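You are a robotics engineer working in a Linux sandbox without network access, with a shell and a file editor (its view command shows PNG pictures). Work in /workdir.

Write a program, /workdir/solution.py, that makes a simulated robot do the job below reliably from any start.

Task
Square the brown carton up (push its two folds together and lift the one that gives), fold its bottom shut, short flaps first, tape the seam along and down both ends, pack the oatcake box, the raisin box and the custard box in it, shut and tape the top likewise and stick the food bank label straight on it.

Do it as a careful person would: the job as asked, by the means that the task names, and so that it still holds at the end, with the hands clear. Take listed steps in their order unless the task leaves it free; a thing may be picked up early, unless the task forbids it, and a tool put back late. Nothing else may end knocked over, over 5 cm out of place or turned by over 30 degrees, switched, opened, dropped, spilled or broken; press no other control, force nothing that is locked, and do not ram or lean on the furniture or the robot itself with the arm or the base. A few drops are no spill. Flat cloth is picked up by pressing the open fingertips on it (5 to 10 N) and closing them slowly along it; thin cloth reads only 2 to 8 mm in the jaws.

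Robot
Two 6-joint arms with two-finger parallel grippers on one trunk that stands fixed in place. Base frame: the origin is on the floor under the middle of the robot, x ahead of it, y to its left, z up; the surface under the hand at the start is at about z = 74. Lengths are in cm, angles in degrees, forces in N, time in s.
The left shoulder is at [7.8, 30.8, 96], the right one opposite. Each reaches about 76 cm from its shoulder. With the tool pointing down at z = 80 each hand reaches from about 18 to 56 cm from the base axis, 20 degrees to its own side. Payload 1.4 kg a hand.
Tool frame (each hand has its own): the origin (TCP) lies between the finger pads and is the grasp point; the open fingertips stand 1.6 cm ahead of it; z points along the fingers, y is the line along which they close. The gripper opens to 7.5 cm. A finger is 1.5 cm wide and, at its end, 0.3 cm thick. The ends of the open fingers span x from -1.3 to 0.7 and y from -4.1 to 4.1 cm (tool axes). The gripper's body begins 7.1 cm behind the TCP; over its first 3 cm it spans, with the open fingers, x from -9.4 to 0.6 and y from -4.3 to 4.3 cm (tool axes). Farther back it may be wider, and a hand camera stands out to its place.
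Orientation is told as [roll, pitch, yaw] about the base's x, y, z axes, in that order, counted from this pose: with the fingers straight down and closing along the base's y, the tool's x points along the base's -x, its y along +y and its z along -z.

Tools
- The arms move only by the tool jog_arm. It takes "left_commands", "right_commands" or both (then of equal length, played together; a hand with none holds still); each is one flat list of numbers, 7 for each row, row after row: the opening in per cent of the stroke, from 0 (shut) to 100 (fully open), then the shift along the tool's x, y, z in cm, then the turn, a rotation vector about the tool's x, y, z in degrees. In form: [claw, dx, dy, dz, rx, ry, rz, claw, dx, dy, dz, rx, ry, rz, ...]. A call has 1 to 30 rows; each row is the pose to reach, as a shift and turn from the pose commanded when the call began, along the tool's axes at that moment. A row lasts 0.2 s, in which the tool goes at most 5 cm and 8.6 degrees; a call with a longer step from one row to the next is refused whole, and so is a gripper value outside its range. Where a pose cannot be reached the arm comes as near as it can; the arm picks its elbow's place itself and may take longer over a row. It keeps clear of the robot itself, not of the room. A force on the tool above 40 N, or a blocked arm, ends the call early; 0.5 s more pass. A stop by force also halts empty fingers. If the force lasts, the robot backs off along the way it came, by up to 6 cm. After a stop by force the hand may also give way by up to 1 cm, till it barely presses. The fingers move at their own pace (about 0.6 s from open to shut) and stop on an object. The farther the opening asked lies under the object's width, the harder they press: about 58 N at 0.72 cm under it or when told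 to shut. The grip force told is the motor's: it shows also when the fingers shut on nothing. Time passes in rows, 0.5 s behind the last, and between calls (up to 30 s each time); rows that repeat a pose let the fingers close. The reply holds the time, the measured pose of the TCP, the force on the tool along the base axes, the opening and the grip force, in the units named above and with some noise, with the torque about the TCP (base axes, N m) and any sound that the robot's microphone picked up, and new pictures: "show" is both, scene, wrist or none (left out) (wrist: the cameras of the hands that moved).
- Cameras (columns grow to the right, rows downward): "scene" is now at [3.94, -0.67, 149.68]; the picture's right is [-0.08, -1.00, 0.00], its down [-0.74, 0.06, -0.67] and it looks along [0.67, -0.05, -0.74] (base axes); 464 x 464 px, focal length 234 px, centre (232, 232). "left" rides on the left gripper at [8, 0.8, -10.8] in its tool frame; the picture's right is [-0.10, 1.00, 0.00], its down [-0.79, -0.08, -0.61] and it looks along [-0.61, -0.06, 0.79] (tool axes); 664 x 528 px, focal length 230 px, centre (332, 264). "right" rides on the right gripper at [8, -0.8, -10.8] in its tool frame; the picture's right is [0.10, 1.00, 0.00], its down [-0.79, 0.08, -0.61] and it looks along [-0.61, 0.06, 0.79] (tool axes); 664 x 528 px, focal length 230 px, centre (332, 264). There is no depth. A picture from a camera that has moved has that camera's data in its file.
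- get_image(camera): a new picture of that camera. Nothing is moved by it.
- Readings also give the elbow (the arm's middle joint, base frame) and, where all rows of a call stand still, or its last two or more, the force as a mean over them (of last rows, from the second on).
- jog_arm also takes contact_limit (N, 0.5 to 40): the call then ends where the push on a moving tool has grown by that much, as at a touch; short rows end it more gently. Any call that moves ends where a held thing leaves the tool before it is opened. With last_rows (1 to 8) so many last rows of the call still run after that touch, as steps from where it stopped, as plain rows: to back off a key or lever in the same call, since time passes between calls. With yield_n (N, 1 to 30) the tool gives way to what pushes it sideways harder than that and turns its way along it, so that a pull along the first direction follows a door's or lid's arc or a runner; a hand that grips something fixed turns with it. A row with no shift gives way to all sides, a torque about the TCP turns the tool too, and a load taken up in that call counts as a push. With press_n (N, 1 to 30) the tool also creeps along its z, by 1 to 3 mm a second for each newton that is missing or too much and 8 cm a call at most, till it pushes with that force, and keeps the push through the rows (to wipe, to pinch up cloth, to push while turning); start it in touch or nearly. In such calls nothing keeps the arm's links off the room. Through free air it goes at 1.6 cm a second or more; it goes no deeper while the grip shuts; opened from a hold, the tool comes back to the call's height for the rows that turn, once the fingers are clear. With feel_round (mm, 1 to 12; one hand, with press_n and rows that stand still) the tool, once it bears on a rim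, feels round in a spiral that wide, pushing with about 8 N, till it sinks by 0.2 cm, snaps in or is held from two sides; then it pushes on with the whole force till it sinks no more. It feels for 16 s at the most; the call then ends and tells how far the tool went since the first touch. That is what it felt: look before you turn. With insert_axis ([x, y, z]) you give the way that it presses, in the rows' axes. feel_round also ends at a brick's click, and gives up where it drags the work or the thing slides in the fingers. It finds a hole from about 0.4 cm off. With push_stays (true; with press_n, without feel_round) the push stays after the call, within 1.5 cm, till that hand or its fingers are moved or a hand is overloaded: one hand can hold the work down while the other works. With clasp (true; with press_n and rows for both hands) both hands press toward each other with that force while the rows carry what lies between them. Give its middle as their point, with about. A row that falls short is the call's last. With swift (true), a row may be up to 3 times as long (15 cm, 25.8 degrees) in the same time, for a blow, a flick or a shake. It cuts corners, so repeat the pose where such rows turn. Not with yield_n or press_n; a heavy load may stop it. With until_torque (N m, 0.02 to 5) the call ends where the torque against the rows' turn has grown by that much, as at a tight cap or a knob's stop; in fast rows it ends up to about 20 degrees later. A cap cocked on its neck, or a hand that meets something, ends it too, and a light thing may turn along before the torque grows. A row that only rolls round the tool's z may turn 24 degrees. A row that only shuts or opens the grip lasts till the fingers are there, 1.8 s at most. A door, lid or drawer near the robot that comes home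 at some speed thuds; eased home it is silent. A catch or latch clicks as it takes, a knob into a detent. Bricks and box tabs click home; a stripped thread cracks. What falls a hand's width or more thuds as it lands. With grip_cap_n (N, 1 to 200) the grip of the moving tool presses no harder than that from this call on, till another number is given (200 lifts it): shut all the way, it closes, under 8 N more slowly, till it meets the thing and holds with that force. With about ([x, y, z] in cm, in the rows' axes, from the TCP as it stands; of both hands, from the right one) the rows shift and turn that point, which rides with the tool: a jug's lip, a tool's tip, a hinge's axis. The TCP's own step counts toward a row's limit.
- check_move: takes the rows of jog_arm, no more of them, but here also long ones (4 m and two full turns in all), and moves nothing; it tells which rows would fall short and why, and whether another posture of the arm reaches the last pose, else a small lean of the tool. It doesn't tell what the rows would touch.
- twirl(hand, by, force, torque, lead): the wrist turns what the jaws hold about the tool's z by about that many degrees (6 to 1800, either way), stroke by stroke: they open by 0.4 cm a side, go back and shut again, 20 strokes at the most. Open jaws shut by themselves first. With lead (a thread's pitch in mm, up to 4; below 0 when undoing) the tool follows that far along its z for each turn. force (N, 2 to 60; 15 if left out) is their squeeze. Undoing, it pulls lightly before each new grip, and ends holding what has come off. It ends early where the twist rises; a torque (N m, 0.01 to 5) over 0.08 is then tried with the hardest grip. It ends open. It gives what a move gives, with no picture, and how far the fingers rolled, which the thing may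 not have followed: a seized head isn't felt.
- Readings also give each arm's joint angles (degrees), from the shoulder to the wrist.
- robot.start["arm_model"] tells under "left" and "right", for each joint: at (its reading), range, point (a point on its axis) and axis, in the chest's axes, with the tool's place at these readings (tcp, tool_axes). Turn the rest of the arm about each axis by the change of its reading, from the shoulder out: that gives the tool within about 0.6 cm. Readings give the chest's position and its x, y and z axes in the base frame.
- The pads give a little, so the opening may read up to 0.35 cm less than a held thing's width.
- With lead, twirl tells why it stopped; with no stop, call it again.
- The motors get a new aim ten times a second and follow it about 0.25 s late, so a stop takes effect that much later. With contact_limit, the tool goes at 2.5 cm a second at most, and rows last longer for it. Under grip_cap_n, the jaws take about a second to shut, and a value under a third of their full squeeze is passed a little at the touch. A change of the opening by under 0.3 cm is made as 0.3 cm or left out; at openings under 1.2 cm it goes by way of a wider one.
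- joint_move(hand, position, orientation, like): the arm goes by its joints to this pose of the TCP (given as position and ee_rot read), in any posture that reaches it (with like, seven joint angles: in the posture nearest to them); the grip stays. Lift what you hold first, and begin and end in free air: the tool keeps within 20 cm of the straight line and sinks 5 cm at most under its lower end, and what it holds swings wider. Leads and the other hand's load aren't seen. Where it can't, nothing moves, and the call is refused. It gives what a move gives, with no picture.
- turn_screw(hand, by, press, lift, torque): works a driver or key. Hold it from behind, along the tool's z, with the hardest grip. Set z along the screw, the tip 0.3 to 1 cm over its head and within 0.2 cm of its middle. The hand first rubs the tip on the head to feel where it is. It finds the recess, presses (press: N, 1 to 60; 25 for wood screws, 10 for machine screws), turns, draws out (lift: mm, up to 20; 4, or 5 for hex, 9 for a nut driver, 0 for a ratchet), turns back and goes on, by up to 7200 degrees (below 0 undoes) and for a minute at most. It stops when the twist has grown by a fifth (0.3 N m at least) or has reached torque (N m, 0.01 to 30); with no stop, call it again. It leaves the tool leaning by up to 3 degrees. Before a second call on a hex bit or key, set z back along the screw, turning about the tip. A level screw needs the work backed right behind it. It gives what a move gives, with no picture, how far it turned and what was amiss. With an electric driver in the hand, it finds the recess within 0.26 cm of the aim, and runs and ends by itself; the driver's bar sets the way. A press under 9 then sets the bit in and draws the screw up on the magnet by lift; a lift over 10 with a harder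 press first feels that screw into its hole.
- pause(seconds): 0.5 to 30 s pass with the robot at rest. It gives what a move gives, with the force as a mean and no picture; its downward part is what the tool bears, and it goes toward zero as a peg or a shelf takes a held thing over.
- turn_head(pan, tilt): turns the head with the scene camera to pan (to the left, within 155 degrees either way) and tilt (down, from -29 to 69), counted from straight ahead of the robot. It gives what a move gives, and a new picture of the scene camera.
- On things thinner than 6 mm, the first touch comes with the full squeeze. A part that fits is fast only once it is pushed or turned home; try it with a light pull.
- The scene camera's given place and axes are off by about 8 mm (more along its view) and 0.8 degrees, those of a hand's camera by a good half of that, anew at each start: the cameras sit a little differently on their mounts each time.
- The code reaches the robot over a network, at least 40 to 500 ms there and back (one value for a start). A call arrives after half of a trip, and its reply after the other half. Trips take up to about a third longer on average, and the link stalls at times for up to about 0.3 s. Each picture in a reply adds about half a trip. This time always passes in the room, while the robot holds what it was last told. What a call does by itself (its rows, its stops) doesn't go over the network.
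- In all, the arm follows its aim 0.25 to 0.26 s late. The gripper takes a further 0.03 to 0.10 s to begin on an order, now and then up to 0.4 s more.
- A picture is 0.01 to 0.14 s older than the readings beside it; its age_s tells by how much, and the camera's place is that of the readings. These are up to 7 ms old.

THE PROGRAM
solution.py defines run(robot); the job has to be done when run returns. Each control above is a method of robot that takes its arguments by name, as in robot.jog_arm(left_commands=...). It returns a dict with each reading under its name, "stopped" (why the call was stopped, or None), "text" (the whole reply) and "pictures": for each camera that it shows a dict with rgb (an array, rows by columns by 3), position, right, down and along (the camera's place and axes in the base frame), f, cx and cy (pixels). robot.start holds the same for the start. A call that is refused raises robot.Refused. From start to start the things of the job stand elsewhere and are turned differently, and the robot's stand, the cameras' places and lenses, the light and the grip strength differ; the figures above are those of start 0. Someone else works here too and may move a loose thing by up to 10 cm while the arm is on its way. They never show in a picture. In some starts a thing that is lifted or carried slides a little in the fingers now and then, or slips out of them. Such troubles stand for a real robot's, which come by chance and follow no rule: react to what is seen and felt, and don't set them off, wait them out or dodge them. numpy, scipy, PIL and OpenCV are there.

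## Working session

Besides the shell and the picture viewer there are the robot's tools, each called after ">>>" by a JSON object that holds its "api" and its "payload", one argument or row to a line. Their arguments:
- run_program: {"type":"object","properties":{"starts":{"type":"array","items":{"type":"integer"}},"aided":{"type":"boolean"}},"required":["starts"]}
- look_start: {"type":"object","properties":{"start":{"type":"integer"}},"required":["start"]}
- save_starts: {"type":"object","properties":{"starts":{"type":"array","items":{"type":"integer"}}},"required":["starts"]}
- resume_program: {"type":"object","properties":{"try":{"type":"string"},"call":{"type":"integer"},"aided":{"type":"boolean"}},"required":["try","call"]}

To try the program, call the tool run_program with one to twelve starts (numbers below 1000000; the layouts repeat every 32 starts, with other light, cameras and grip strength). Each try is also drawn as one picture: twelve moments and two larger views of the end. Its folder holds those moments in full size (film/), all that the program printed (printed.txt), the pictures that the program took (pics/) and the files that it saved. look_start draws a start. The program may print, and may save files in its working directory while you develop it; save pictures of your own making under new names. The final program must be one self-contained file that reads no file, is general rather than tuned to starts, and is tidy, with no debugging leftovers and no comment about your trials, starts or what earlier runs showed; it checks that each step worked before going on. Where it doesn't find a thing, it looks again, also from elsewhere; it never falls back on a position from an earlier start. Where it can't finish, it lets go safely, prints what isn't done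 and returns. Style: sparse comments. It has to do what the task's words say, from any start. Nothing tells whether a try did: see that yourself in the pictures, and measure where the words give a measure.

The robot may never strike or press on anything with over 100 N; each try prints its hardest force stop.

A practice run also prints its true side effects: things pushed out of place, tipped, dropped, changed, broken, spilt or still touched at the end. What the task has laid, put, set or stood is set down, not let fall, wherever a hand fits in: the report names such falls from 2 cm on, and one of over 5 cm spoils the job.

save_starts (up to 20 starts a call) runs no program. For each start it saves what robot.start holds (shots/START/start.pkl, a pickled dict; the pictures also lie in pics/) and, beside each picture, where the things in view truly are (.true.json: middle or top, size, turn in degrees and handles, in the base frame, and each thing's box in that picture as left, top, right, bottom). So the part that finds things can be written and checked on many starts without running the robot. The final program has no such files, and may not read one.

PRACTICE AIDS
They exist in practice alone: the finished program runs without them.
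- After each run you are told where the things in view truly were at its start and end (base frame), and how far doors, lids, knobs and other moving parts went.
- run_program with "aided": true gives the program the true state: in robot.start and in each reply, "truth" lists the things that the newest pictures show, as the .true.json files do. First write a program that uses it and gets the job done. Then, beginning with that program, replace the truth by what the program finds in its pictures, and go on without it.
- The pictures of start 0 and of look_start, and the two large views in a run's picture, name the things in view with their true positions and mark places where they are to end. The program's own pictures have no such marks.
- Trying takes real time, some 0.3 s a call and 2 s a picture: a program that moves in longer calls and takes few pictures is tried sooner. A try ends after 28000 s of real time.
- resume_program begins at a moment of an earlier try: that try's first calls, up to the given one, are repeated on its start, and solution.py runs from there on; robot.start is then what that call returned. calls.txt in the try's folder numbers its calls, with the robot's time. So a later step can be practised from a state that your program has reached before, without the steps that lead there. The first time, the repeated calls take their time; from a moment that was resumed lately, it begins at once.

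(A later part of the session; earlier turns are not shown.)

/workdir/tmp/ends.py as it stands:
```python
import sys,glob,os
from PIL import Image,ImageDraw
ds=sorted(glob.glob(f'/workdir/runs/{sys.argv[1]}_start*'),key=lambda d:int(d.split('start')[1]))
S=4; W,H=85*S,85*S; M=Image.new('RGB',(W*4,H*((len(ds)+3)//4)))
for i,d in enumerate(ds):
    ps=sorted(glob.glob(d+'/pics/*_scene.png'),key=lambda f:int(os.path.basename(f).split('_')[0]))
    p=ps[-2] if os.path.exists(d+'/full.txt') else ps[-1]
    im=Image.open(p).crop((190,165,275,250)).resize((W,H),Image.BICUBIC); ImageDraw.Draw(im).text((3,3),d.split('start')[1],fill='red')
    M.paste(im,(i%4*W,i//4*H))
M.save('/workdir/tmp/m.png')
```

View /workdir/tmp/m.png

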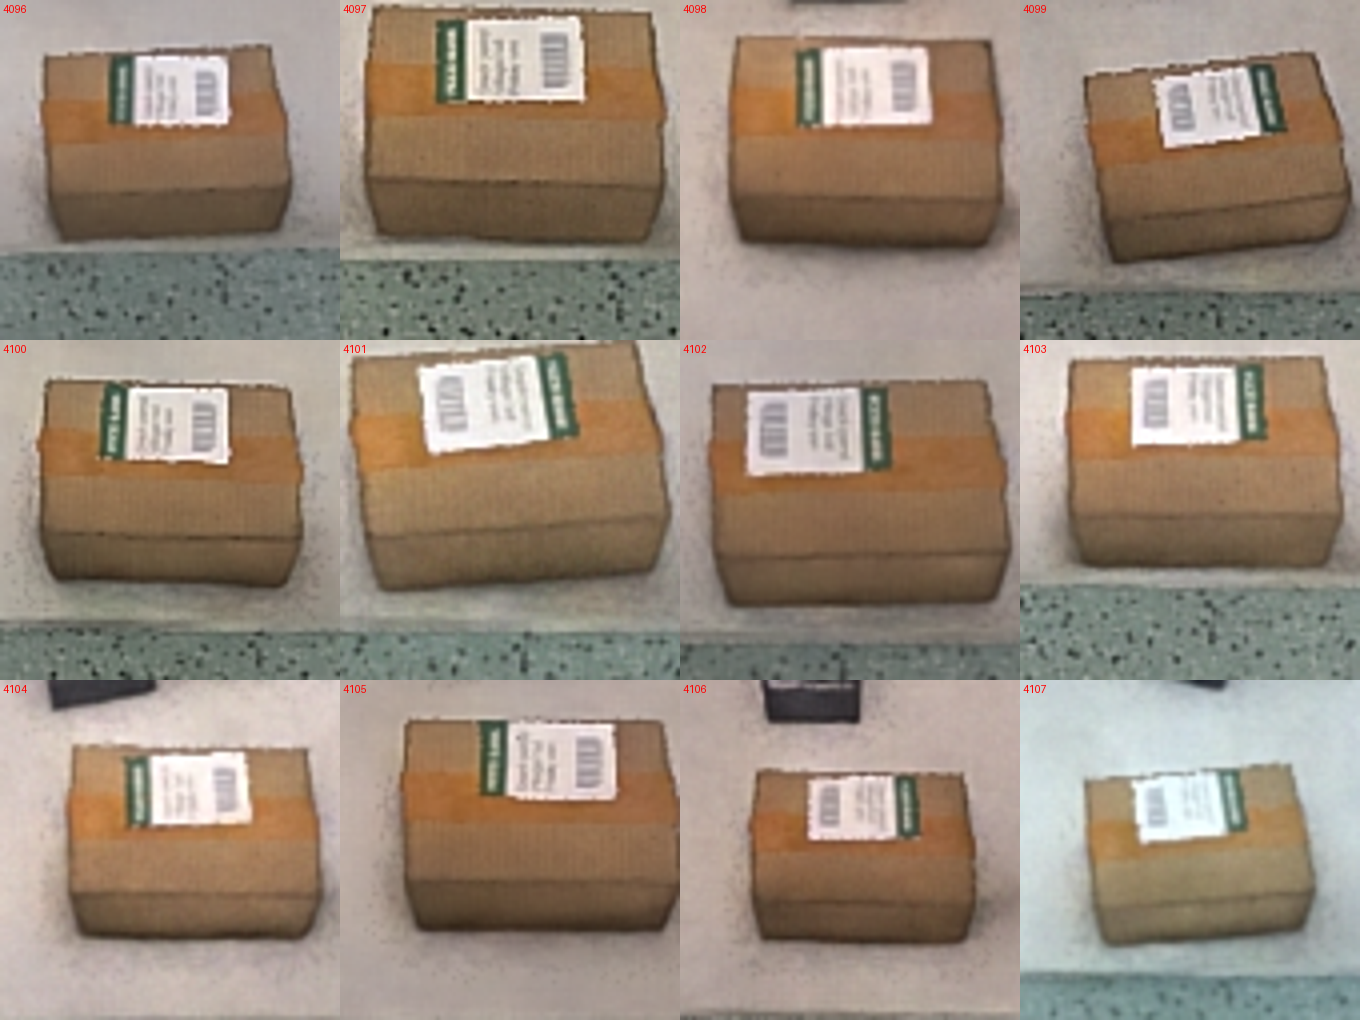

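>>> {"api": "run_program", "payload": {
  "starts": [4108,4109,4110,4111,4112,4113,4114,4115,4116,4117,4118,4119]
}}

```text
start 4108: the program ran to its end; ended at 1328 s after 719 calls; force stops 0; side effects: none; picture: runs/185_start4108/film.png
truly, at the start (base frame, cm): brown carton middle [42.0, -17.5, 74.2], turned -90.0 degrees; oatcake box middle [30.9, 6.3, 76.0], turned -97.0 degrees; brown carton inside top [37.5, -17.5, 81.8], turned -90.0 degrees; raisin box middle [39.3, 7.3, 75.8], turned -88.0 degrees; custard box middle [48.8, 7.8, 76.1], turned -112.0 degrees; food bank label middle [64.0, -5.0, 81.5], turned -90.0 degrees; brown carton front bottom flap middle [33.1, -17.5, 74.2], turned to 0.0 degrees (shut 90.0, open 0.0); brown carton left bottom flap middle [33.5, -14.0, 74.8], turned to 0.0 degrees (shut 90.0, open 0.0); brown carton back bottom flap middle [33.1, -32.5, 75.1], turned to 0.0 degrees (shut 90.0, open 0.0); brown carton left wall middle [42.0, -14.0, 74.8], turned to 2.0 degrees (shut 90.0, open 0.0); brown carton back wall middle [42.0, -32.5, 75.1], turned to 178.0 degrees (shut 90.0, open 0.0); brown carton front top flap middle [50.9, -17.5, 74.2], turned to 0.0 degrees (shut 90.0, open 0.0); brown carton left top flap middle [50.5, -14.0, 74.8], turned to 0.0 degrees (shut 90.0, open 0.0); brown carton back top flap middle [50.9, -32.5, 75.1], turned to 0.0 degrees (shut 90.0, open 0.0); red tape gun middle [48.4, -54.6, 76.9], turned 10.0 degrees; label feeder middle [66.6, -5.0, 77.7], turned -90.0 degrees
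truly, at the end (base frame, cm): brown carton middle [46.9, -0.9, 79.2], turned -89.0 degrees; food bank label middle [42.4, -1.2, 84.5], turned -180.0 degrees; red tape gun middle [48.3, -53.9, 76.9], turned 11.0 degrees
truly, parts that move: brown carton front bottom flap turns from 90 (shut) to 0 (open) degrees: 0 at the start, -2.5 to 90.6 on the way, 90 at the end; brown carton left bottom flap turns from 90 (shut) to 0 (open) degrees: 0 at the start, 0 to 161.4 on the way, 89.7 at the end; brown carton back bottom flap turns from 90 (shut) to 0 (open) degrees: 0 at the start, -8.7 to 90.6 on the way, 90 at the end; brown carton left wall turns from 90 (shut) to 0 (open) degrees: 2 at the start, 2 to 135 on the way, 88 at the end; brown carton back wall turns from 90 (shut) to 0 (open) degrees: 178 at the start, 45 to 178 on the way, 92 at the end; brown carton front top flap turns from 90 (shut) to 0 (open) degrees: 0 at the start, -2 to 90.3 on the way, 90.2 at the end; brown carton left top flap turns from 90 (shut) to 0 (open) degrees: 0 at the start, -1.5 to 96.6 on the way, 89.9 at the end; brown carton back top flap turns from 90 (shut) to 0 (open) degrees: 0 at the start, -6 to 90.3 on the way, 90.2 at the end
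The carton is packed, taped and labelled.

start 4109: the program ran to its end; ended at 1223 s after 699 calls; force stops 0; side effects: none; picture: runs/185_start4109/film.png
truly, at the start (base frame, cm): brown carton middle [42.0, -17.5, 74.2], turned -90.0 degrees; oatcake box middle [28.8, 11.6, 76.0], turned -104.0 degrees; brown carton inside top [37.5, -17.5, 81.8], turned -90.0 degrees; raisin box middle [41.0, 5.0, 75.8], turned -94.0 degrees; custard box middle [51.6, 9.0, 76.1], turned 53.0 degrees; food bank label middle [64.0, -5.0, 81.5], turned -90.0 degrees; brown carton front bottom flap middle [33.1, -17.5, 74.2], turned to 0.0 degrees (shut 90.0, open 0.0); brown carton left bottom flap middle [33.5, -14.0, 74.8], turned to 0.0 degrees (shut 90.0, open 0.0); brown carton left wall middle [42.0, -14.0, 74.8], turned to 2.0 degrees (shut 90.0, open 0.0); brown carton back bottom flap middle [33.1, -32.5, 75.1], turned to 0.0 degrees (shut 90.0, open 0.0); brown carton back wall middle [42.0, -32.5, 75.1], turned to 178.0 degrees (shut 90.0, open 0.0); brown carton left top flap middle [50.5, -14.0, 74.8], turned to 0.0 degrees (shut 90.0, open 0.0); brown carton front top flap middle [50.9, -17.5, 74.2], turned to 0.0 degrees (shut 90.0, open 0.0); brown carton back top flap middle [50.9, -32.5, 75.1], turned to 0.0 degrees (shut 90.0, open 0.0); label feeder middle [66.6, -5.0, 77.7], turned -90.0 degrees; red tape gun middle [48.4, -54.6, 76.9], turned 10.0 degrees
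truly, at the end (base frame, cm): brown carton middle [45.8, 0.2, 79.2], turned -83.0 degrees; food bank label middle [41.0, -0.7, 84.5], turned -172.0 degrees; red tape gun middle [48.1, -54.8, 76.9], turned 10.0 degrees
truly, parts that move: brown carton front bottom flap turns from 90 (shut) to 0 (open) degrees: 0 at the start, -2.7 to 90.6 on the way, 90 at the end; brown carton left bottom flap turns from 90 (shut) to 0 (open) degrees: 0 at the start, 0 to 160.6 on the way, 89.7 at the end; brown carton left wall turns from 90 (shut) to 0 (open) degrees: 2 at the start, 2 to 135 on the way, 88.8 at the end; brown carton back bottom flap turns from 90 (shut) to 0 (open) degrees: 0 at the start, -5.9 to 90.6 on the way, 90 at the end; brown carton back wall turns from 90 (shut) to 0 (open) degrees: 178 at the start, 45 to 178 on the way, 91.2 at the end; brown carton left top flap turns from 90 (shut) to 0 (open) degrees: 0 at the start, 0 to 96.9 on the way, 90 at the end; brown carton front top flap turns from 90 (shut) to 0 (open) degrees: 0 at the start, -0.9 to 90.3 on the way, 90.3 at the end; brown carton back top flap turns from 90 (shut) to 0 (open) degrees: 0 at the start, -3.5 to 90.3 on the way, 90.2 at the end
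The carton is packed, taped and labelled.

start 4110: the program ran to its end; ended at 1362 s after 733 calls; force stops 0; side effects: none; picture: runs/185_start4110/film.png
truly, at the start (base frame, cm): brown carton middle [42.0, -17.5, 74.2], turned -90.0 degrees; oatcake box middle [29.5, 14.3, 76.0], turned -99.0 degrees; brown carton inside top [37.5, -17.5, 81.8], turned -90.0 degrees; raisin box middle [29.3, 1.9, 75.8], turned -4.0 degrees; custard box middle [58.5, 7.7, 76.1], turned 157.0 degrees; food bank label middle [64.0, -5.0, 81.5], turned -90.0 degrees; brown carton front bottom flap middle [33.1, -17.5, 74.2], turned to 0.0 degrees (shut 90.0, open 0.0); brown carton left bottom flap middle [33.5, -14.0, 74.8], turned to 0.0 degrees (shut 90.0, open 0.0); brown carton left wall middle [42.0, -14.0, 74.8], turned to 2.0 degrees (shut 90.0, open 0.0); brown carton back bottom flap middle [33.1, -32.5, 75.1], turned to 0.0 degrees (shut 90.0, open 0.0); brown carton back wall middle [42.0, -32.5, 75.1], turned to 178.0 degrees (shut 90.0, open 0.0); brown carton left top flap middle [50.5, -14.0, 74.8], turned to 0.0 degrees (shut 90.0, open 0.0); brown carton front top flap middle [50.9, -17.5, 74.2], turned to 0.0 degrees (shut 90.0, open 0.0); brown carton back top flap middle [50.9, -32.5, 75.1], turned to 0.0 degrees (shut 90.0, open 0.0); label feeder middle [66.6, -5.0, 77.7], turned -90.0 degrees; red tape gun middle [48.4, -54.6, 76.9], turned 10.0 degrees
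truly, at the end (base frame, cm): brown carton middle [46.4, -0.9, 79.2], turned -89.0 degrees; food bank label middle [42.0, -1.4, 84.6], turned -1.0 degrees; red tape gun middle [48.5, -55.9, 76.9], turned 7.0 degrees
truly, parts that move: brown carton front bottom flap turns from 90 (shut) to 0 (open) degrees: 0 at the start, -3.1 to 90.4 on the way, 90 at the end; brown carton left bottom flap turns from 90 (shut) to 0 (open) degrees: 0 at the start, 0 to 160 on the way, 89.7 at the end; brown carton left wall turns from 90 (shut) to 0 (open) degrees: 2 at the start, 2 to 135 on the way, 87.4 at the end; brown carton back bottom flap turns from 90 (shut) to 0 (open) degrees: 0 at the start, -8.4 to 90.4 on the way, 90 at the end; brown carton back wall turns from 90 (shut) to 0 (open) degrees: 178 at the start, 45 to 178 on the way, 92.6 at the end; brown carton left top flap turns from 90 (shut) to 0 (open) degrees: 0 at the start, -1.9 to 97.2 on the way, 89.7 at the end; brown carton front top flap turns from 90 (shut) to 0 (open) degrees: 0 at the start, -2.4 to 90.3 on the way, 90 at the end; brown carton back top flap turns from 90 (shut) to 0 (open) degrees: 0 at the start, -5.8 to 90.3 on the way, 89.5 at the end
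stick_label: the label is not in the hand
The carton is packed, taped and labelled.

start 4111: the program ran to its end; ended at 1217 s after 706 calls; force stops 0; side effects: none; picture: runs/185_start4111/film.png
truly, at the start (base frame, cm): oatcake box middle [42.2, 23.3, 76.0], turned 94.0 degrees; brown carton inside top [44.4, -6.2, 81.8], turned -80.0 degrees; raisin box middle [56.1, 13.5, 75.8], turned -126.0 degrees; custard box middle [60.1, 26.1, 76.1], turned -169.0 degrees; food bank label middle [76.7, 13.3, 81.5], turned -120.0 degrees; brown carton left bottom flap middle [39.8, -3.4, 74.8], turned to 0.0 degrees (shut 90.0, open 0.0); brown carton front bottom flap middle [40.0, -6.9, 74.2], turned to 0.0 degrees (shut 90.0, open 0.0); brown carton back bottom flap middle [42.7, -21.7, 75.1], turned to 0.0 degrees (shut 90.0, open 0.0); brown carton left wall middle [48.2, -1.9, 74.8], turned to 2.0 degrees (shut 90.0, open 0.0); brown carton back wall middle [51.4, -20.1, 75.1], turned to 178.0 degrees (shut 90.0, open 0.0); brown carton left top flap middle [56.5, -0.4, 74.8], turned to 0.0 degrees (shut 90.0, open 0.0); brown carton front top flap middle [57.5, -3.8, 74.2], turned to 0.0 degrees (shut 90.0, open 0.0)
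truly, at the end (base frame, cm): food bank label middle [44.7, -0.2, 84.5], turned -167.0 degrees
truly, parts that move: brown carton left bottom flap turns from 90 (shut) to 0 (open) degrees: 0 at the start, 0 to 160.5 on the way, 89.7 at the end; brown carton front bottom flap turns from 90 (shut) to 0 (open) degrees: 0 at the start, -0.6 to 90.5 on the way, 90 at the end; brown carton back bottom flap turns from 90 (shut) to 0 (open) degrees: 0 at the start, -2 to 90.4 on the way, 90 at the end; brown carton left wall turns from 90 (shut) to 0 (open) degrees: 2 at the start, 2 to 135 on the way, 88.2 at the end; brown carton back wall turns from 90 (shut) to 0 (open) degrees: 178 at the start, 45 to 178 on the way, 91.8 at the end; brown carton left top flap turns from 90 (shut) to 0 (open) degrees: 0 at the start, -0.6 to 96.9 on the way, 90 at the end; brown carton front top flap turns from 90 (shut) to 0 (open) degrees: 0 at the start, -1.1 to 90.3 on the way, 90.2 at the end; brown carton back top flap turns from 90 (shut) to 0 (open) degrees: 0 at the start, -0.8 to 90.3 on the way, 89.8 at the end
pack: the custard box has moved
The carton is packed, taped and labelled.

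start 4112: the program ran to its end; ended at 1566 s after 880 calls; force stops 1, the hardest at 40 N; side effects: none; picture: runs/185_start4112/film.png
truly, at the start (base frame, cm): brown carton middle [52.2, -9.1, 74.2], turned -93.0 degrees; oatcake box middle [44.0, 20.0, 76.0], turned -78.0 degrees; brown carton inside top [47.7, -8.9, 81.8], turned -93.0 degrees; raisin box middle [47.1, 8.3, 75.8], turned -179.0 degrees; custard box middle [62.6, 21.2, 76.1], turned 148.0 degrees; food bank label middle [70.4, -1.5, 81.5], turned -93.0 degrees; brown carton front bottom flap middle [43.3, -8.6, 74.2], turned to 0.0 degrees (shut 90.0, open 0.0); brown carton left bottom flap middle [43.9, -5.2, 74.8], turned to 0.0 degrees (shut 90.0, open 0.0); brown carton back bottom flap middle [42.6, -23.6, 75.1], turned to 0.0 degrees (shut 90.0, open 0.0); brown carton left wall middle [52.4, -5.6, 74.8], turned to 2.0 degrees (shut 90.0, open 0.0); brown carton back wall middle [51.5, -24.0, 75.1], turned to 178.0 degrees (shut 90.0, open 0.0); brown carton left top flap middle [60.8, -6.0, 74.8], turned to 0.0 degrees (shut 90.0, open 0.0); brown carton front top flap middle [61.1, -9.5, 74.2], turned to 0.0 degrees (shut 90.0, open 0.0); brown carton back top flap middle [60.4, -24.5, 75.1], turned to 0.0 degrees (shut 90.0, open 0.0)
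truly, at the end (base frame, cm): brown carton middle [49.7, -0.3, 79.2], turned -89.0 degrees; food bank label middle [45.4, -0.3, 84.5], turned -178.0 degrees; red tape gun middle [52.6, -48.2, 76.9], turned -2.0 degrees
truly, parts that move: brown carton front bottom flap turns from 90 (shut) to 0 (open) degrees: 0 at the start, -1.9 to 90.5 on the way, 90 at the end; brown carton left bottom flap turns from 90 (shut) to 0 (open) degrees: 0 at the start, 0 to 163 on the way, 89.7 at the end; brown carton back bottom flap turns from 90 (shut) to 0 (open) degrees: 0 at the start, -9.2 to 90.5 on the way, 90 at the end; brown carton left wall turns from 90 (shut) to 0 (open) degrees: 2 at the start, 2 to 135 on the way, 87.4 at the end; brown carton back wall turns from 90 (shut) to 0 (open) degrees: 178 at the start, 45 to 178 on the way, 92.6 at the end; brown carton left top flap turns from 90 (shut) to 0 (open) degrees: 0 at the start, 0 to 96.7 on the way, 90 at the end; brown carton front top flap turns from 90 (shut) to 0 (open) degrees: 0 at the start, -0.8 to 90.3 on the way, 90.3 at the end; brown carton back top flap turns from 90 (shut) to 0 (open) degrees: 0 at the start, -5 to 90.4 on the way, 90.1 at the end
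clear_table: the custard box has moved
tape_end: an arm was stopped on its way
tape_end: an arm was stopped on its way
tape_end: an arm was stopped
tape_end: an arm was stopped
The carton is packed, taped and labelled.

start 4113: the program ran to its end; ended at 1786 s after 872 calls; force stops 0; side effects: none; picture: runs/185_start4113/film.png
truly, at the start (base frame, cm): brown carton middle [32.6, -13.0, 74.2], turned -89.0 degrees; oatcake box middle [25.5, 7.2, 76.0], turned -102.0 degrees; brown carton inside top [28.1, -13.1, 81.8], turned -89.0 degrees; raisin box middle [37.7, 6.2, 75.8], turned -94.0 degrees; custard box middle [53.7, 10.7, 76.1], turned 171.0 degrees; food bank label middle [54.4, -7.9, 81.5], turned -88.0 degrees; brown carton back wall middle [32.8, -28.0, 75.1], turned to 178.0 degrees (shut 90.0, open 0.0); brown carton left wall middle [32.5, -9.5, 74.8], turned to 2.0 degrees (shut 90.0, open 0.0); brown carton back top flap middle [41.7, -27.8, 75.1], turned to 0.0 degrees (shut 90.0, open 0.0); brown carton front top flap middle [41.5, -12.8, 74.2], turned to 0.0 degrees (shut 90.0, open 0.0); brown carton left top flap middle [41.0, -9.3, 74.8], turned to 0.0 degrees (shut 90.0, open 0.0); brown carton back bottom flap middle [24.0, -28.1, 75.1], turned to 0.0 degrees (shut 90.0, open 0.0); brown carton front bottom flap middle [23.7, -13.1, 74.2], turned to 0.0 degrees (shut 90.0, open 0.0); brown carton left bottom flap middle [24.0, -9.6, 74.8], turned to 0.0 degrees (shut 90.0, open 0.0); label feeder middle [57.0, -7.8, 77.7], turned -88.0 degrees; red tape gun middle [42.3, -56.1, 76.9], turned 12.0 degrees
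truly, at the end (base frame, cm): brown carton middle [45.3, -0.1, 79.2], turned -88.0 degrees; food bank label middle [40.8, -0.8, 84.5], turned 4.0 degrees; red tape gun middle [41.6, -55.2, 76.9], turned 16.0 degrees
truly, parts that move: brown carton back wall turns from 90 (shut) to 0 (open) degrees: 178 at the start, 45 to 178 on the way, 92.6 at the end; brown carton left wall turns from 90 (shut) to 0 (open) degrees: 2 at the start, 2 to 135 on the way, 87.4 at the end; brown carton back top flap turns from 90 (shut) to 0 (open) degrees: 0 at the start, -4.1 to 90.3 on the way, 90 at the end; brown carton front top flap turns from 90 (shut) to 0 (open) degrees: 0 at the start, -2.9 to 90.4 on the way, 90.3 at the end; brown carton left top flap turns from 90 (shut) to 0 (open) degrees: 0 at the start, 0 to 96.7 on the way, 90 at the end; brown carton back bottom flap turns from 90 (shut) to 0 (open) degrees: 0 at the start, -5.6 to 90.6 on the way, 90 at the end; brown carton front bottom flap turns from 90 (shut) to 0 (open) degrees: 0 at the start, 0 to 90.5 on the way, 90 at the end; brown carton left bottom flap turns from 90 (shut) to 0 (open) degrees: 0 at the start, 0 to 161.1 on the way, 89.7 at the end
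pack: the custard box has moved
tape_end: an arm was stopped
tape_end: an arm was stopped
The carton is packed, taped and labelled.

start 4114: the program ran to its end; ended at 1441 s after 745 calls; force stops 0; side effects: none; picture: runs/185_start4114/film.png
truly, at the start (base frame, cm): brown carton middle [38.9, -15.7, 74.2], turned -97.0 degrees; oatcake box middle [27.0, 14.4, 76.0], turned 83.0 degrees; brown carton inside top [34.4, -15.2, 81.8], turned -97.0 degrees; raisin box middle [38.3, 5.5, 75.8], turned -98.0 degrees; custard box middle [47.0, 7.4, 76.1], turned -91.0 degrees; food bank label middle [59.6, 6.5, 81.5], turned -56.0 degrees; brown carton left wall middle [39.3, -12.2, 74.8], turned to 2.0 degrees (shut 90.0, open 0.0); brown carton left bottom flap middle [30.9, -11.2, 74.8], turned to 0.0 degrees (shut 90.0, open 0.0); brown carton front bottom flap middle [30.1, -14.6, 74.2], turned to 0.0 degrees (shut 90.0, open 0.0); brown carton left top flap middle [47.7, -13.2, 74.8], turned to 0.0 degrees (shut 90.0, open 0.0); brown carton front top flap middle [47.7, -16.7, 74.2], turned to 0.0 degrees (shut 90.0, open 0.0); brown carton back wall middle [37.1, -30.6, 75.1], turned to 178.0 degrees (shut 90.0, open 0.0); brown carton back bottom flap middle [28.3, -29.5, 75.1], turned to 0.0 degrees (shut 90.0, open 0.0); brown carton back top flap middle [45.9, -31.6, 75.1], turned to 0.0 degrees (shut 90.0, open 0.0); label feeder middle [61.7, 8.0, 77.7], turned -56.0 degrees; red tape gun middle [41.2, -53.9, 76.9], turned 25.0 degrees
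truly, at the end (base frame, cm): brown carton middle [46.8, -1.0, 79.2], turned -89.0 degrees; food bank label middle [41.4, -1.1, 84.7], turned 7.0 degrees; red tape gun middle [41.4, -55.9, 76.9], turned 15.0 degrees
truly, parts that move: brown carton left wall turns from 90 (shut) to 0 (open) degrees: 2 at the start, 2 to 135 on the way, 87.9 at the end; brown carton left bottom flap turns from 90 (shut) to 0 (open) degrees: 0 at the start, 0 to 159.7 on the way, 89.6 at the end; brown carton front bottom flap turns from 90 (shut) to 0 (open) degrees: 0 at the start, -1.9 to 90.5 on the way, 89.8 at the end; brown carton left top flap turns from 90 (shut) to 0 (open) degrees: 0 at the start, -1.5 to 97 on the way, 89.7 at the end; brown carton front top flap turns from 90 (shut) to 0 (open) degrees: 0 at the start, -1.2 to 90.3 on the way, 90 at the end; brown carton back wall turns from 90 (shut) to 0 (open) degrees: 178 at the start, 45 to 178 on the way, 92.1 at the end; brown carton back bottom flap turns from 90 (shut) to 0 (open) degrees: 0 at the start, -3.1 to 90.5 on the way, 89.8 at the end; brown carton back top flap turns from 90 (shut) to 0 (open) degrees: 0 at the start, -1.6 to 90.3 on the way, 89.2 at the end
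pack: an arm was stopped
pack: the custard box has moved
The carton is packed, taped and labelled.

start 4115: the program ran to its end; ended at 1187 s after 659 calls; force stops 0; side effects: none; picture: runs/185_start4115/film.png
truly, at the start (base frame, cm): brown carton middle [36.5, -8.1, 74.2], turned -59.0 degrees; oatcake box middle [30.3, 15.9, 76.0], turned -30.0 degrees; brown carton inside top [32.7, -10.4, 81.8], turned -59.0 degrees; raisin box middle [42.1, 22.5, 75.8], turned -84.0 degrees; custard box middle [54.0, 16.6, 76.1], turned -84.0 degrees; food bank label middle [67.9, 6.6, 81.5], turned -65.0 degrees; brown carton back bottom flap middle [36.5, -25.6, 75.1], turned to 0.0 degrees (shut 90.0, open 0.0); brown carton back wall middle [44.2, -21.0, 75.1], turned to 178.0 degrees (shut 90.0, open 0.0); brown carton front bottom flap middle [28.9, -12.7, 74.2], turned to 0.0 degrees (shut 90.0, open 0.0); brown carton left bottom flap middle [27.4, -9.5, 74.8], turned to 0.0 degrees (shut 90.0, open 0.0); brown carton left wall middle [34.7, -5.1, 74.8], turned to 2.0 degrees (shut 90.0, open 0.0); brown carton back top flap middle [51.8, -16.4, 75.1], turned to 0.0 degrees (shut 90.0, open 0.0); brown carton front top flap middle [44.1, -3.6, 74.2], turned to 0.0 degrees (shut 90.0, open 0.0); brown carton left top flap middle [42.0, -0.8, 74.8], turned to 0.0 degrees (shut 90.0, open 0.0); red tape gun middle [47.8, -44.8, 76.9], turned 30.0 degrees
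truly, at the end (base frame, cm): brown carton middle [46.8, -0.9, 79.2], turned -90.0 degrees; food bank label middle [41.9, -1.4, 84.5], turned -1.0 degrees; red tape gun middle [47.0, -45.7, 76.9], turned 25.0 degrees
truly, parts that move: brown carton back bottom flap turns from 90 (shut) to 0 (open) degrees: 0 at the start, -5.7 to 90.6 on the way, 90 at the end; brown carton back wall turns from 90 (shut) to 0 (open) degrees: 178 at the start, 45 to 178 on the way, 91.5 at the end; brown carton front bottom flap turns from 90 (shut) to 0 (open) degrees: 0 at the start, -2.7 to 90.7 on the way, 90 at the end; brown carton left bottom flap turns from 90 (shut) to 0 (open) degrees: 0 at the start, 0 to 162.4 on the way, 89.7 at the end; brown carton left wall turns from 90 (shut) to 0 (open) degrees: 2 at the start, 2 to 135 on the way, 88.5 at the end; brown carton back top flap turns from 90 (shut) to 0 (open) degrees: 0 at the start, -2.1 to 90.3 on the way, 90.1 at the end; brown carton front top flap turns from 90 (shut) to 0 (open) degrees: 0 at the start, -1.1 to 90.4 on the way, 90.1 at the end; brown carton left top flap turns from 90 (shut) to 0 (open) degrees: 0 at the start, 0 to 96.8 on the way, 89.8 at the end
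The carton is packed, taped and labelled.

start 4116: the program ran to its end; ended at 1921 s after 1025 calls; force stops 0; side effects: none; picture: runs/185_start4116/film.png
truly, at the start (base frame, cm): brown carton middle [44.6, -2.3, 74.2], turned -70.0 degrees; oatcake box middle [31.5, 18.4, 76.0], turned -85.0 degrees; brown carton inside top [40.4, -3.9, 81.8], turned -70.0 degrees; raisin box middle [48.0, 25.7, 75.8], turned -84.0 degrees; custard box middle [62.5, 20.6, 76.1], turned 7.0 degrees; food bank label middle [63.3, 5.2, 81.5], turned -59.0 degrees; brown carton left bottom flap middle [35.4, -1.9, 74.8], turned to 0.0 degrees (shut 90.0, open 0.0); brown carton front bottom flap middle [36.3, -5.4, 74.2], turned to 0.0 degrees (shut 90.0, open 0.0); brown carton left wall middle [43.4, 1.0, 74.8], turned to 2.0 degrees (shut 90.0, open 0.0); brown carton back bottom flap middle [41.4, -19.5, 75.1], turned to 0.0 degrees (shut 90.0, open 0.0); brown carton left top flap middle [51.4, 3.8, 74.8], turned to 0.0 degrees (shut 90.0, open 0.0); brown carton back wall middle [49.7, -16.4, 75.1], turned to 178.0 degrees (shut 90.0, open 0.0); brown carton front top flap middle [53.0, 0.7, 74.2], turned to 0.0 degrees (shut 90.0, open 0.0); brown carton back top flap middle [58.1, -13.4, 75.1], turned to 0.0 degrees (shut 90.0, open 0.0); label feeder middle [65.6, 6.5, 77.7], turned -59.0 degrees
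truly, at the end (base frame, cm): brown carton middle [46.8, -1.1, 79.2], turned -91.0 degrees; food bank label middle [42.0, -0.7, 84.6], turned 0.0 degrees; red tape gun middle [49.0, -42.9, 76.9], turned -13.0 degrees
truly, parts that move: brown carton left bottom flap turns from 90 (shut) to 0 (open) degrees: 0 at the start, -5.3 to 163 on the way, 89.7 at the end; brown carton front bottom flap turns from 90 (shut) to 0 (open) degrees: 0 at the start, -2.6 to 90.6 on the way, 90 at the end; brown carton left wall turns from 90 (shut) to 0 (open) degrees: 2 at the start, 2 to 135 on the way, 88.3 at the end; brown carton back bottom flap turns from 90 (shut) to 0 (open) degrees: 0 at the start, -5.7 to 90.4 on the way, 90 at the end; brown carton left top flap turns from 90 (shut) to 0 (open) degrees: 0 at the start, 0 to 96.8 on the way, 89.7 at the end; brown carton back wall turns from 90 (shut) to 0 (open) degrees: 178 at the start, 45 to 178 on the way, 91.7 at the end; brown carton front top flap turns from 90 (shut) to 0 (open) degrees: 0 at the start, -0.8 to 90.3 on the way, 89.9 at the end; brown carton back top flap turns from 90 (shut) to 0 (open) degrees: 0 at the start, -21.7 to 90.3 on the way, 89.5 at the end
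square_up: the carton does not stay open
tape_end: an arm was stopped on its way
tape_end: an arm was stopped on its way
tape_end: an arm was stopped
The carton is packed, taped and labelled.

start 4117: the program ran to its end; ended at 1652 s after 828 calls; force stops 0; side effects: none; picture: runs/185_start4117/film.png
truly, at the start (base frame, cm): brown carton middle [45.4, -4.2, 74.2], turned -64.0 degrees; oatcake box middle [40.3, 24.4, 76.0], turned 80.0 degrees; brown carton inside top [41.4, -6.2, 81.8], turned -64.0 degrees; raisin box middle [49.9, 17.3, 75.8], turned -104.0 degrees; custard box middle [58.7, 22.5, 76.1], turned -95.0 degrees; food bank label middle [71.2, 16.1, 81.5], turned -119.0 degrees; brown carton left bottom flap middle [36.2, -4.8, 74.8], turned to 0.0 degrees (shut 90.0, open 0.0); brown carton front bottom flap middle [37.4, -8.1, 74.2], turned to 0.0 degrees (shut 90.0, open 0.0); brown carton left wall middle [43.9, -1.1, 74.8], turned to 2.0 degrees (shut 90.0, open 0.0); brown carton back bottom flap middle [43.9, -21.6, 75.1], turned to 0.0 degrees (shut 90.0, open 0.0); brown carton back wall middle [51.9, -17.8, 75.1], turned to 178.0 degrees (shut 90.0, open 0.0); brown carton left top flap middle [51.5, 2.6, 74.8], turned to 0.0 degrees (shut 90.0, open 0.0); brown carton front top flap middle [53.4, -0.4, 74.2], turned to 0.0 degrees (shut 90.0, open 0.0); brown carton back top flap middle [59.9, -13.9, 75.1], turned to 0.0 degrees (shut 90.0, open 0.0); red tape gun middle [52.1, -43.5, 76.9], turned 14.0 degrees
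truly, at the end (base frame, cm): food bank label middle [44.5, 0.1, 84.5], turned -176.0 degrees; red tape gun middle [51.8, -43.3, 76.9], turned 17.0 degrees
truly, parts that move: brown carton left bottom flap turns from 90 (shut) to 0 (open) degrees: 0 at the start, 0 to 159.4 on the way, 89.7 at the end; brown carton front bottom flap turns from 90 (shut) to 0 (open) degrees: 0 at the start, -2 to 90.5 on the way, 90 at the end; brown carton left wall turns from 90 (shut) to 0 (open) degrees: 2 at the start, 2 to 135 on the way, 87.4 at the end; brown carton back bottom flap turns from 90 (shut) to 0 (open) degrees: 0 at the start, -7.5 to 90.5 on the way, 90 at the end; brown carton back wall turns from 90 (shut) to 0 (open) degrees: 178 at the start, 45 to 178 on the way, 92.6 at the end; brown carton left top flap turns from 90 (shut) to 0 (open) degrees: 0 at the start, 0 to 96.8 on the way, 90 at the end; brown carton front top flap turns from 90 (shut) to 0 (open) degrees: 0 at the start, -1.5 to 90.3 on the way, 90.3 at the end; brown carton back top flap turns from 90 (shut) to 0 (open) degrees: 0 at the start, -3.8 to 90.3 on the way, 90.1 at the end
clear_table: an arm was stopped on its way
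tape_end: an arm was stopped on its way
The carton is packed, taped and labelled.

start 4118: the program ran to its end; ended at 1798 s after 1011 calls; force stops 0; side effects: none; picture: runs/185_start4118/film.png
truly, at the start (base frame, cm): brown carton middle [47.8, -13.4, 74.2], turned -80.0 degrees; oatcake box middle [30.9, 8.1, 76.0], turned -90.0 degrees; brown carton inside top [43.4, -14.2, 81.8], turned -80.0 degrees; raisin box middle [39.5, 11.1, 75.8], turned -74.0 degrees; custard box middle [50.5, 16.2, 76.1], turned 100.0 degrees; food bank label middle [60.3, 7.9, 81.5], turned -98.0 degrees; brown carton left bottom flap middle [38.9, -11.4, 74.8], turned to 0.0 degrees (shut 90.0, open 0.0); brown carton front bottom flap middle [39.1, -14.9, 74.2], turned to 0.0 degrees (shut 90.0, open 0.0); brown carton left wall middle [47.2, -9.9, 74.8], turned to 2.0 degrees (shut 90.0, open 0.0); brown carton back bottom flap middle [41.7, -29.7, 75.1], turned to 0.0 degrees (shut 90.0, open 0.0); brown carton left top flap middle [55.6, -8.5, 74.8], turned to 0.0 degrees (shut 90.0, open 0.0); brown carton back wall middle [50.4, -28.2, 75.1], turned to 178.0 degrees (shut 90.0, open 0.0); brown carton front top flap middle [56.6, -11.9, 74.2], turned to 0.0 degrees (shut 90.0, open 0.0); brown carton back top flap middle [59.2, -26.6, 75.1], turned to 0.0 degrees (shut 90.0, open 0.0); label feeder middle [62.9, 7.6, 77.7], turned -98.0 degrees
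truly, at the end (base frame, cm): brown carton middle [46.6, 0.0, 79.2], turned -86.0 degrees; food bank label middle [41.7, -1.4, 84.6], turned -177.0 degrees; red tape gun middle [47.8, -49.7, 76.9], turned 3.0 degrees
truly, parts that move: brown carton left bottom flap turns from 90 (shut) to 0 (open) degrees: 0 at the start, -1.3 to 158.5 on the way, 89.7 at the end; brown carton front bottom flap turns from 90 (shut) to 0 (open) degrees: 0 at the start, -2.9 to 90.6 on the way, 90 at the end; brown carton left wall turns from 90 (shut) to 0 (open) degrees: 2 at the start, 2 to 135 on the way, 87.4 at the end; brown carton back bottom flap turns from 90 (shut) to 0 (open) degrees: 0 at the start, -6.7 to 90.7 on the way, 90 at the end; brown carton left top flap turns from 90 (shut) to 0 (open) degrees: 0 at the start, -1.5 to 96.9 on the way, 89.9 at the end; brown carton back wall turns from 90 (shut) to 0 (open) degrees: 178 at the start, 45 to 178 on the way, 92.6 at the end; brown carton front top flap turns from 90 (shut) to 0 (open) degrees: 0 at the start, -1.4 to 90.3 on the way, 90.1 at the end; brown carton back top flap turns from 90 (shut) to 0 (open) degrees: 0 at the start, -3.9 to 90.3 on the way, 90.2 at the end
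square_up: found no hold on the lower layer
square_up: found no hold on the lower layer
square_up: found no hold on the lower layer
square_up: found no hold on the lower layer
square_up: found no hold on the lower layer
square_up: found no hold on the lower layer
square_up: found no hold on the lower layer
tape_end: an arm was stopped
The carton is packed, taped and labelled.

start 4119: the program ran to its end; ended at 1558 s after 896 calls; force stops 0; side effects: none; picture: runs/185_start4119/film.png
truly, at the start (base frame, cm): brown carton middle [42.5, -16.5, 74.2], turned -97.0 degrees; oatcake box middle [31.3, 14.0, 76.0], turned -79.0 degrees; brown carton inside top [38.1, -16.0, 81.8], turned -97.0 degrees; raisin box middle [41.6, 14.0, 75.8], turned 64.0 degrees; custard box middle [54.3, 5.9, 76.1], turned -113.0 degrees; food bank label middle [67.9, -2.7, 81.5], turned -98.0 degrees; brown carton front bottom flap middle [33.7, -15.5, 74.2], turned to 0.0 degrees (shut 90.0, open 0.0); brown carton back bottom flap middle [31.9, -30.4, 75.1], turned to 0.0 degrees (shut 90.0, open 0.0); brown carton left bottom flap middle [34.5, -12.1, 74.8], turned to 0.0 degrees (shut 90.0, open 0.0); brown carton back wall middle [40.8, -31.4, 75.1], turned to 178.0 degrees (shut 90.0, open 0.0); brown carton left wall middle [42.9, -13.1, 74.8], turned to 2.0 degrees (shut 90.0, open 0.0); brown carton front top flap middle [51.3, -17.6, 74.2], turned to 0.0 degrees (shut 90.0, open 0.0); brown carton back top flap middle [49.6, -32.5, 75.1], turned to 0.0 degrees (shut 90.0, open 0.0); brown carton left top flap middle [51.3, -14.0, 74.8], turned to 0.0 degrees (shut 90.0, open 0.0); red tape gun middle [53.6, -53.7, 76.9], turned 25.0 degrees
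truly, at the end (base frame, cm): brown carton middle [47.0, -0.2, 79.2], turned -88.0 degrees; food bank label middle [42.7, 0.7, 84.5], turned -179.0 degrees; red tape gun middle [51.9, -53.1, 76.9], turned 26.0 degrees
truly, parts that move: brown carton front bottom flap turns from 90 (shut) to 0 (open) degrees: 0 at the start, -2.7 to 90.5 on the way, 90 at the end; brown carton back bottom flap turns from 90 (shut) to 0 (open) degrees: 0 at the start, -9.4 to 90.5 on the way, 90 at the end; brown carton left bottom flap turns from 90 (shut) to 0 (open) degrees: 0 at the start, 0 to 160.7 on the way, 89.7 at the end; brown carton back wall turns from 90 (shut) to 0 (open) degrees: 178 at the start, 45 to 178 on the way, 92.6 at the end; brown carton left wall turns from 90 (shut) to 0 (open) degrees: 2 at the start, 2 to 135 on the way, 87.4 at the end; brown carton front top flap turns from 90 (shut) to 0 (open) degrees: 0 at the start, -2.8 to 90.3 on the way, 90.3 at the end; brown carton back top flap turns from 90 (shut) to 0 (open) degrees: 0 at the start, -6.4 to 90.4 on the way, 90 at the end; brown carton left top flap turns from 90 (shut) to 0 (open) degrees: 0 at the start, 0 to 96.7 on the way, 90 at the end
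clear_table: an arm was stopped
tape_end: an arm was stopped
tape_end: an arm was stopped
tape_end: an arm was stopped on its way
tape_end: missed the tape gun
tape_end: missed the tape gun
The carton is packed, taped and labelled.
```

```bash
cd /workdir && python3 tmp/ends.py 185
```

```text
(no output)
```

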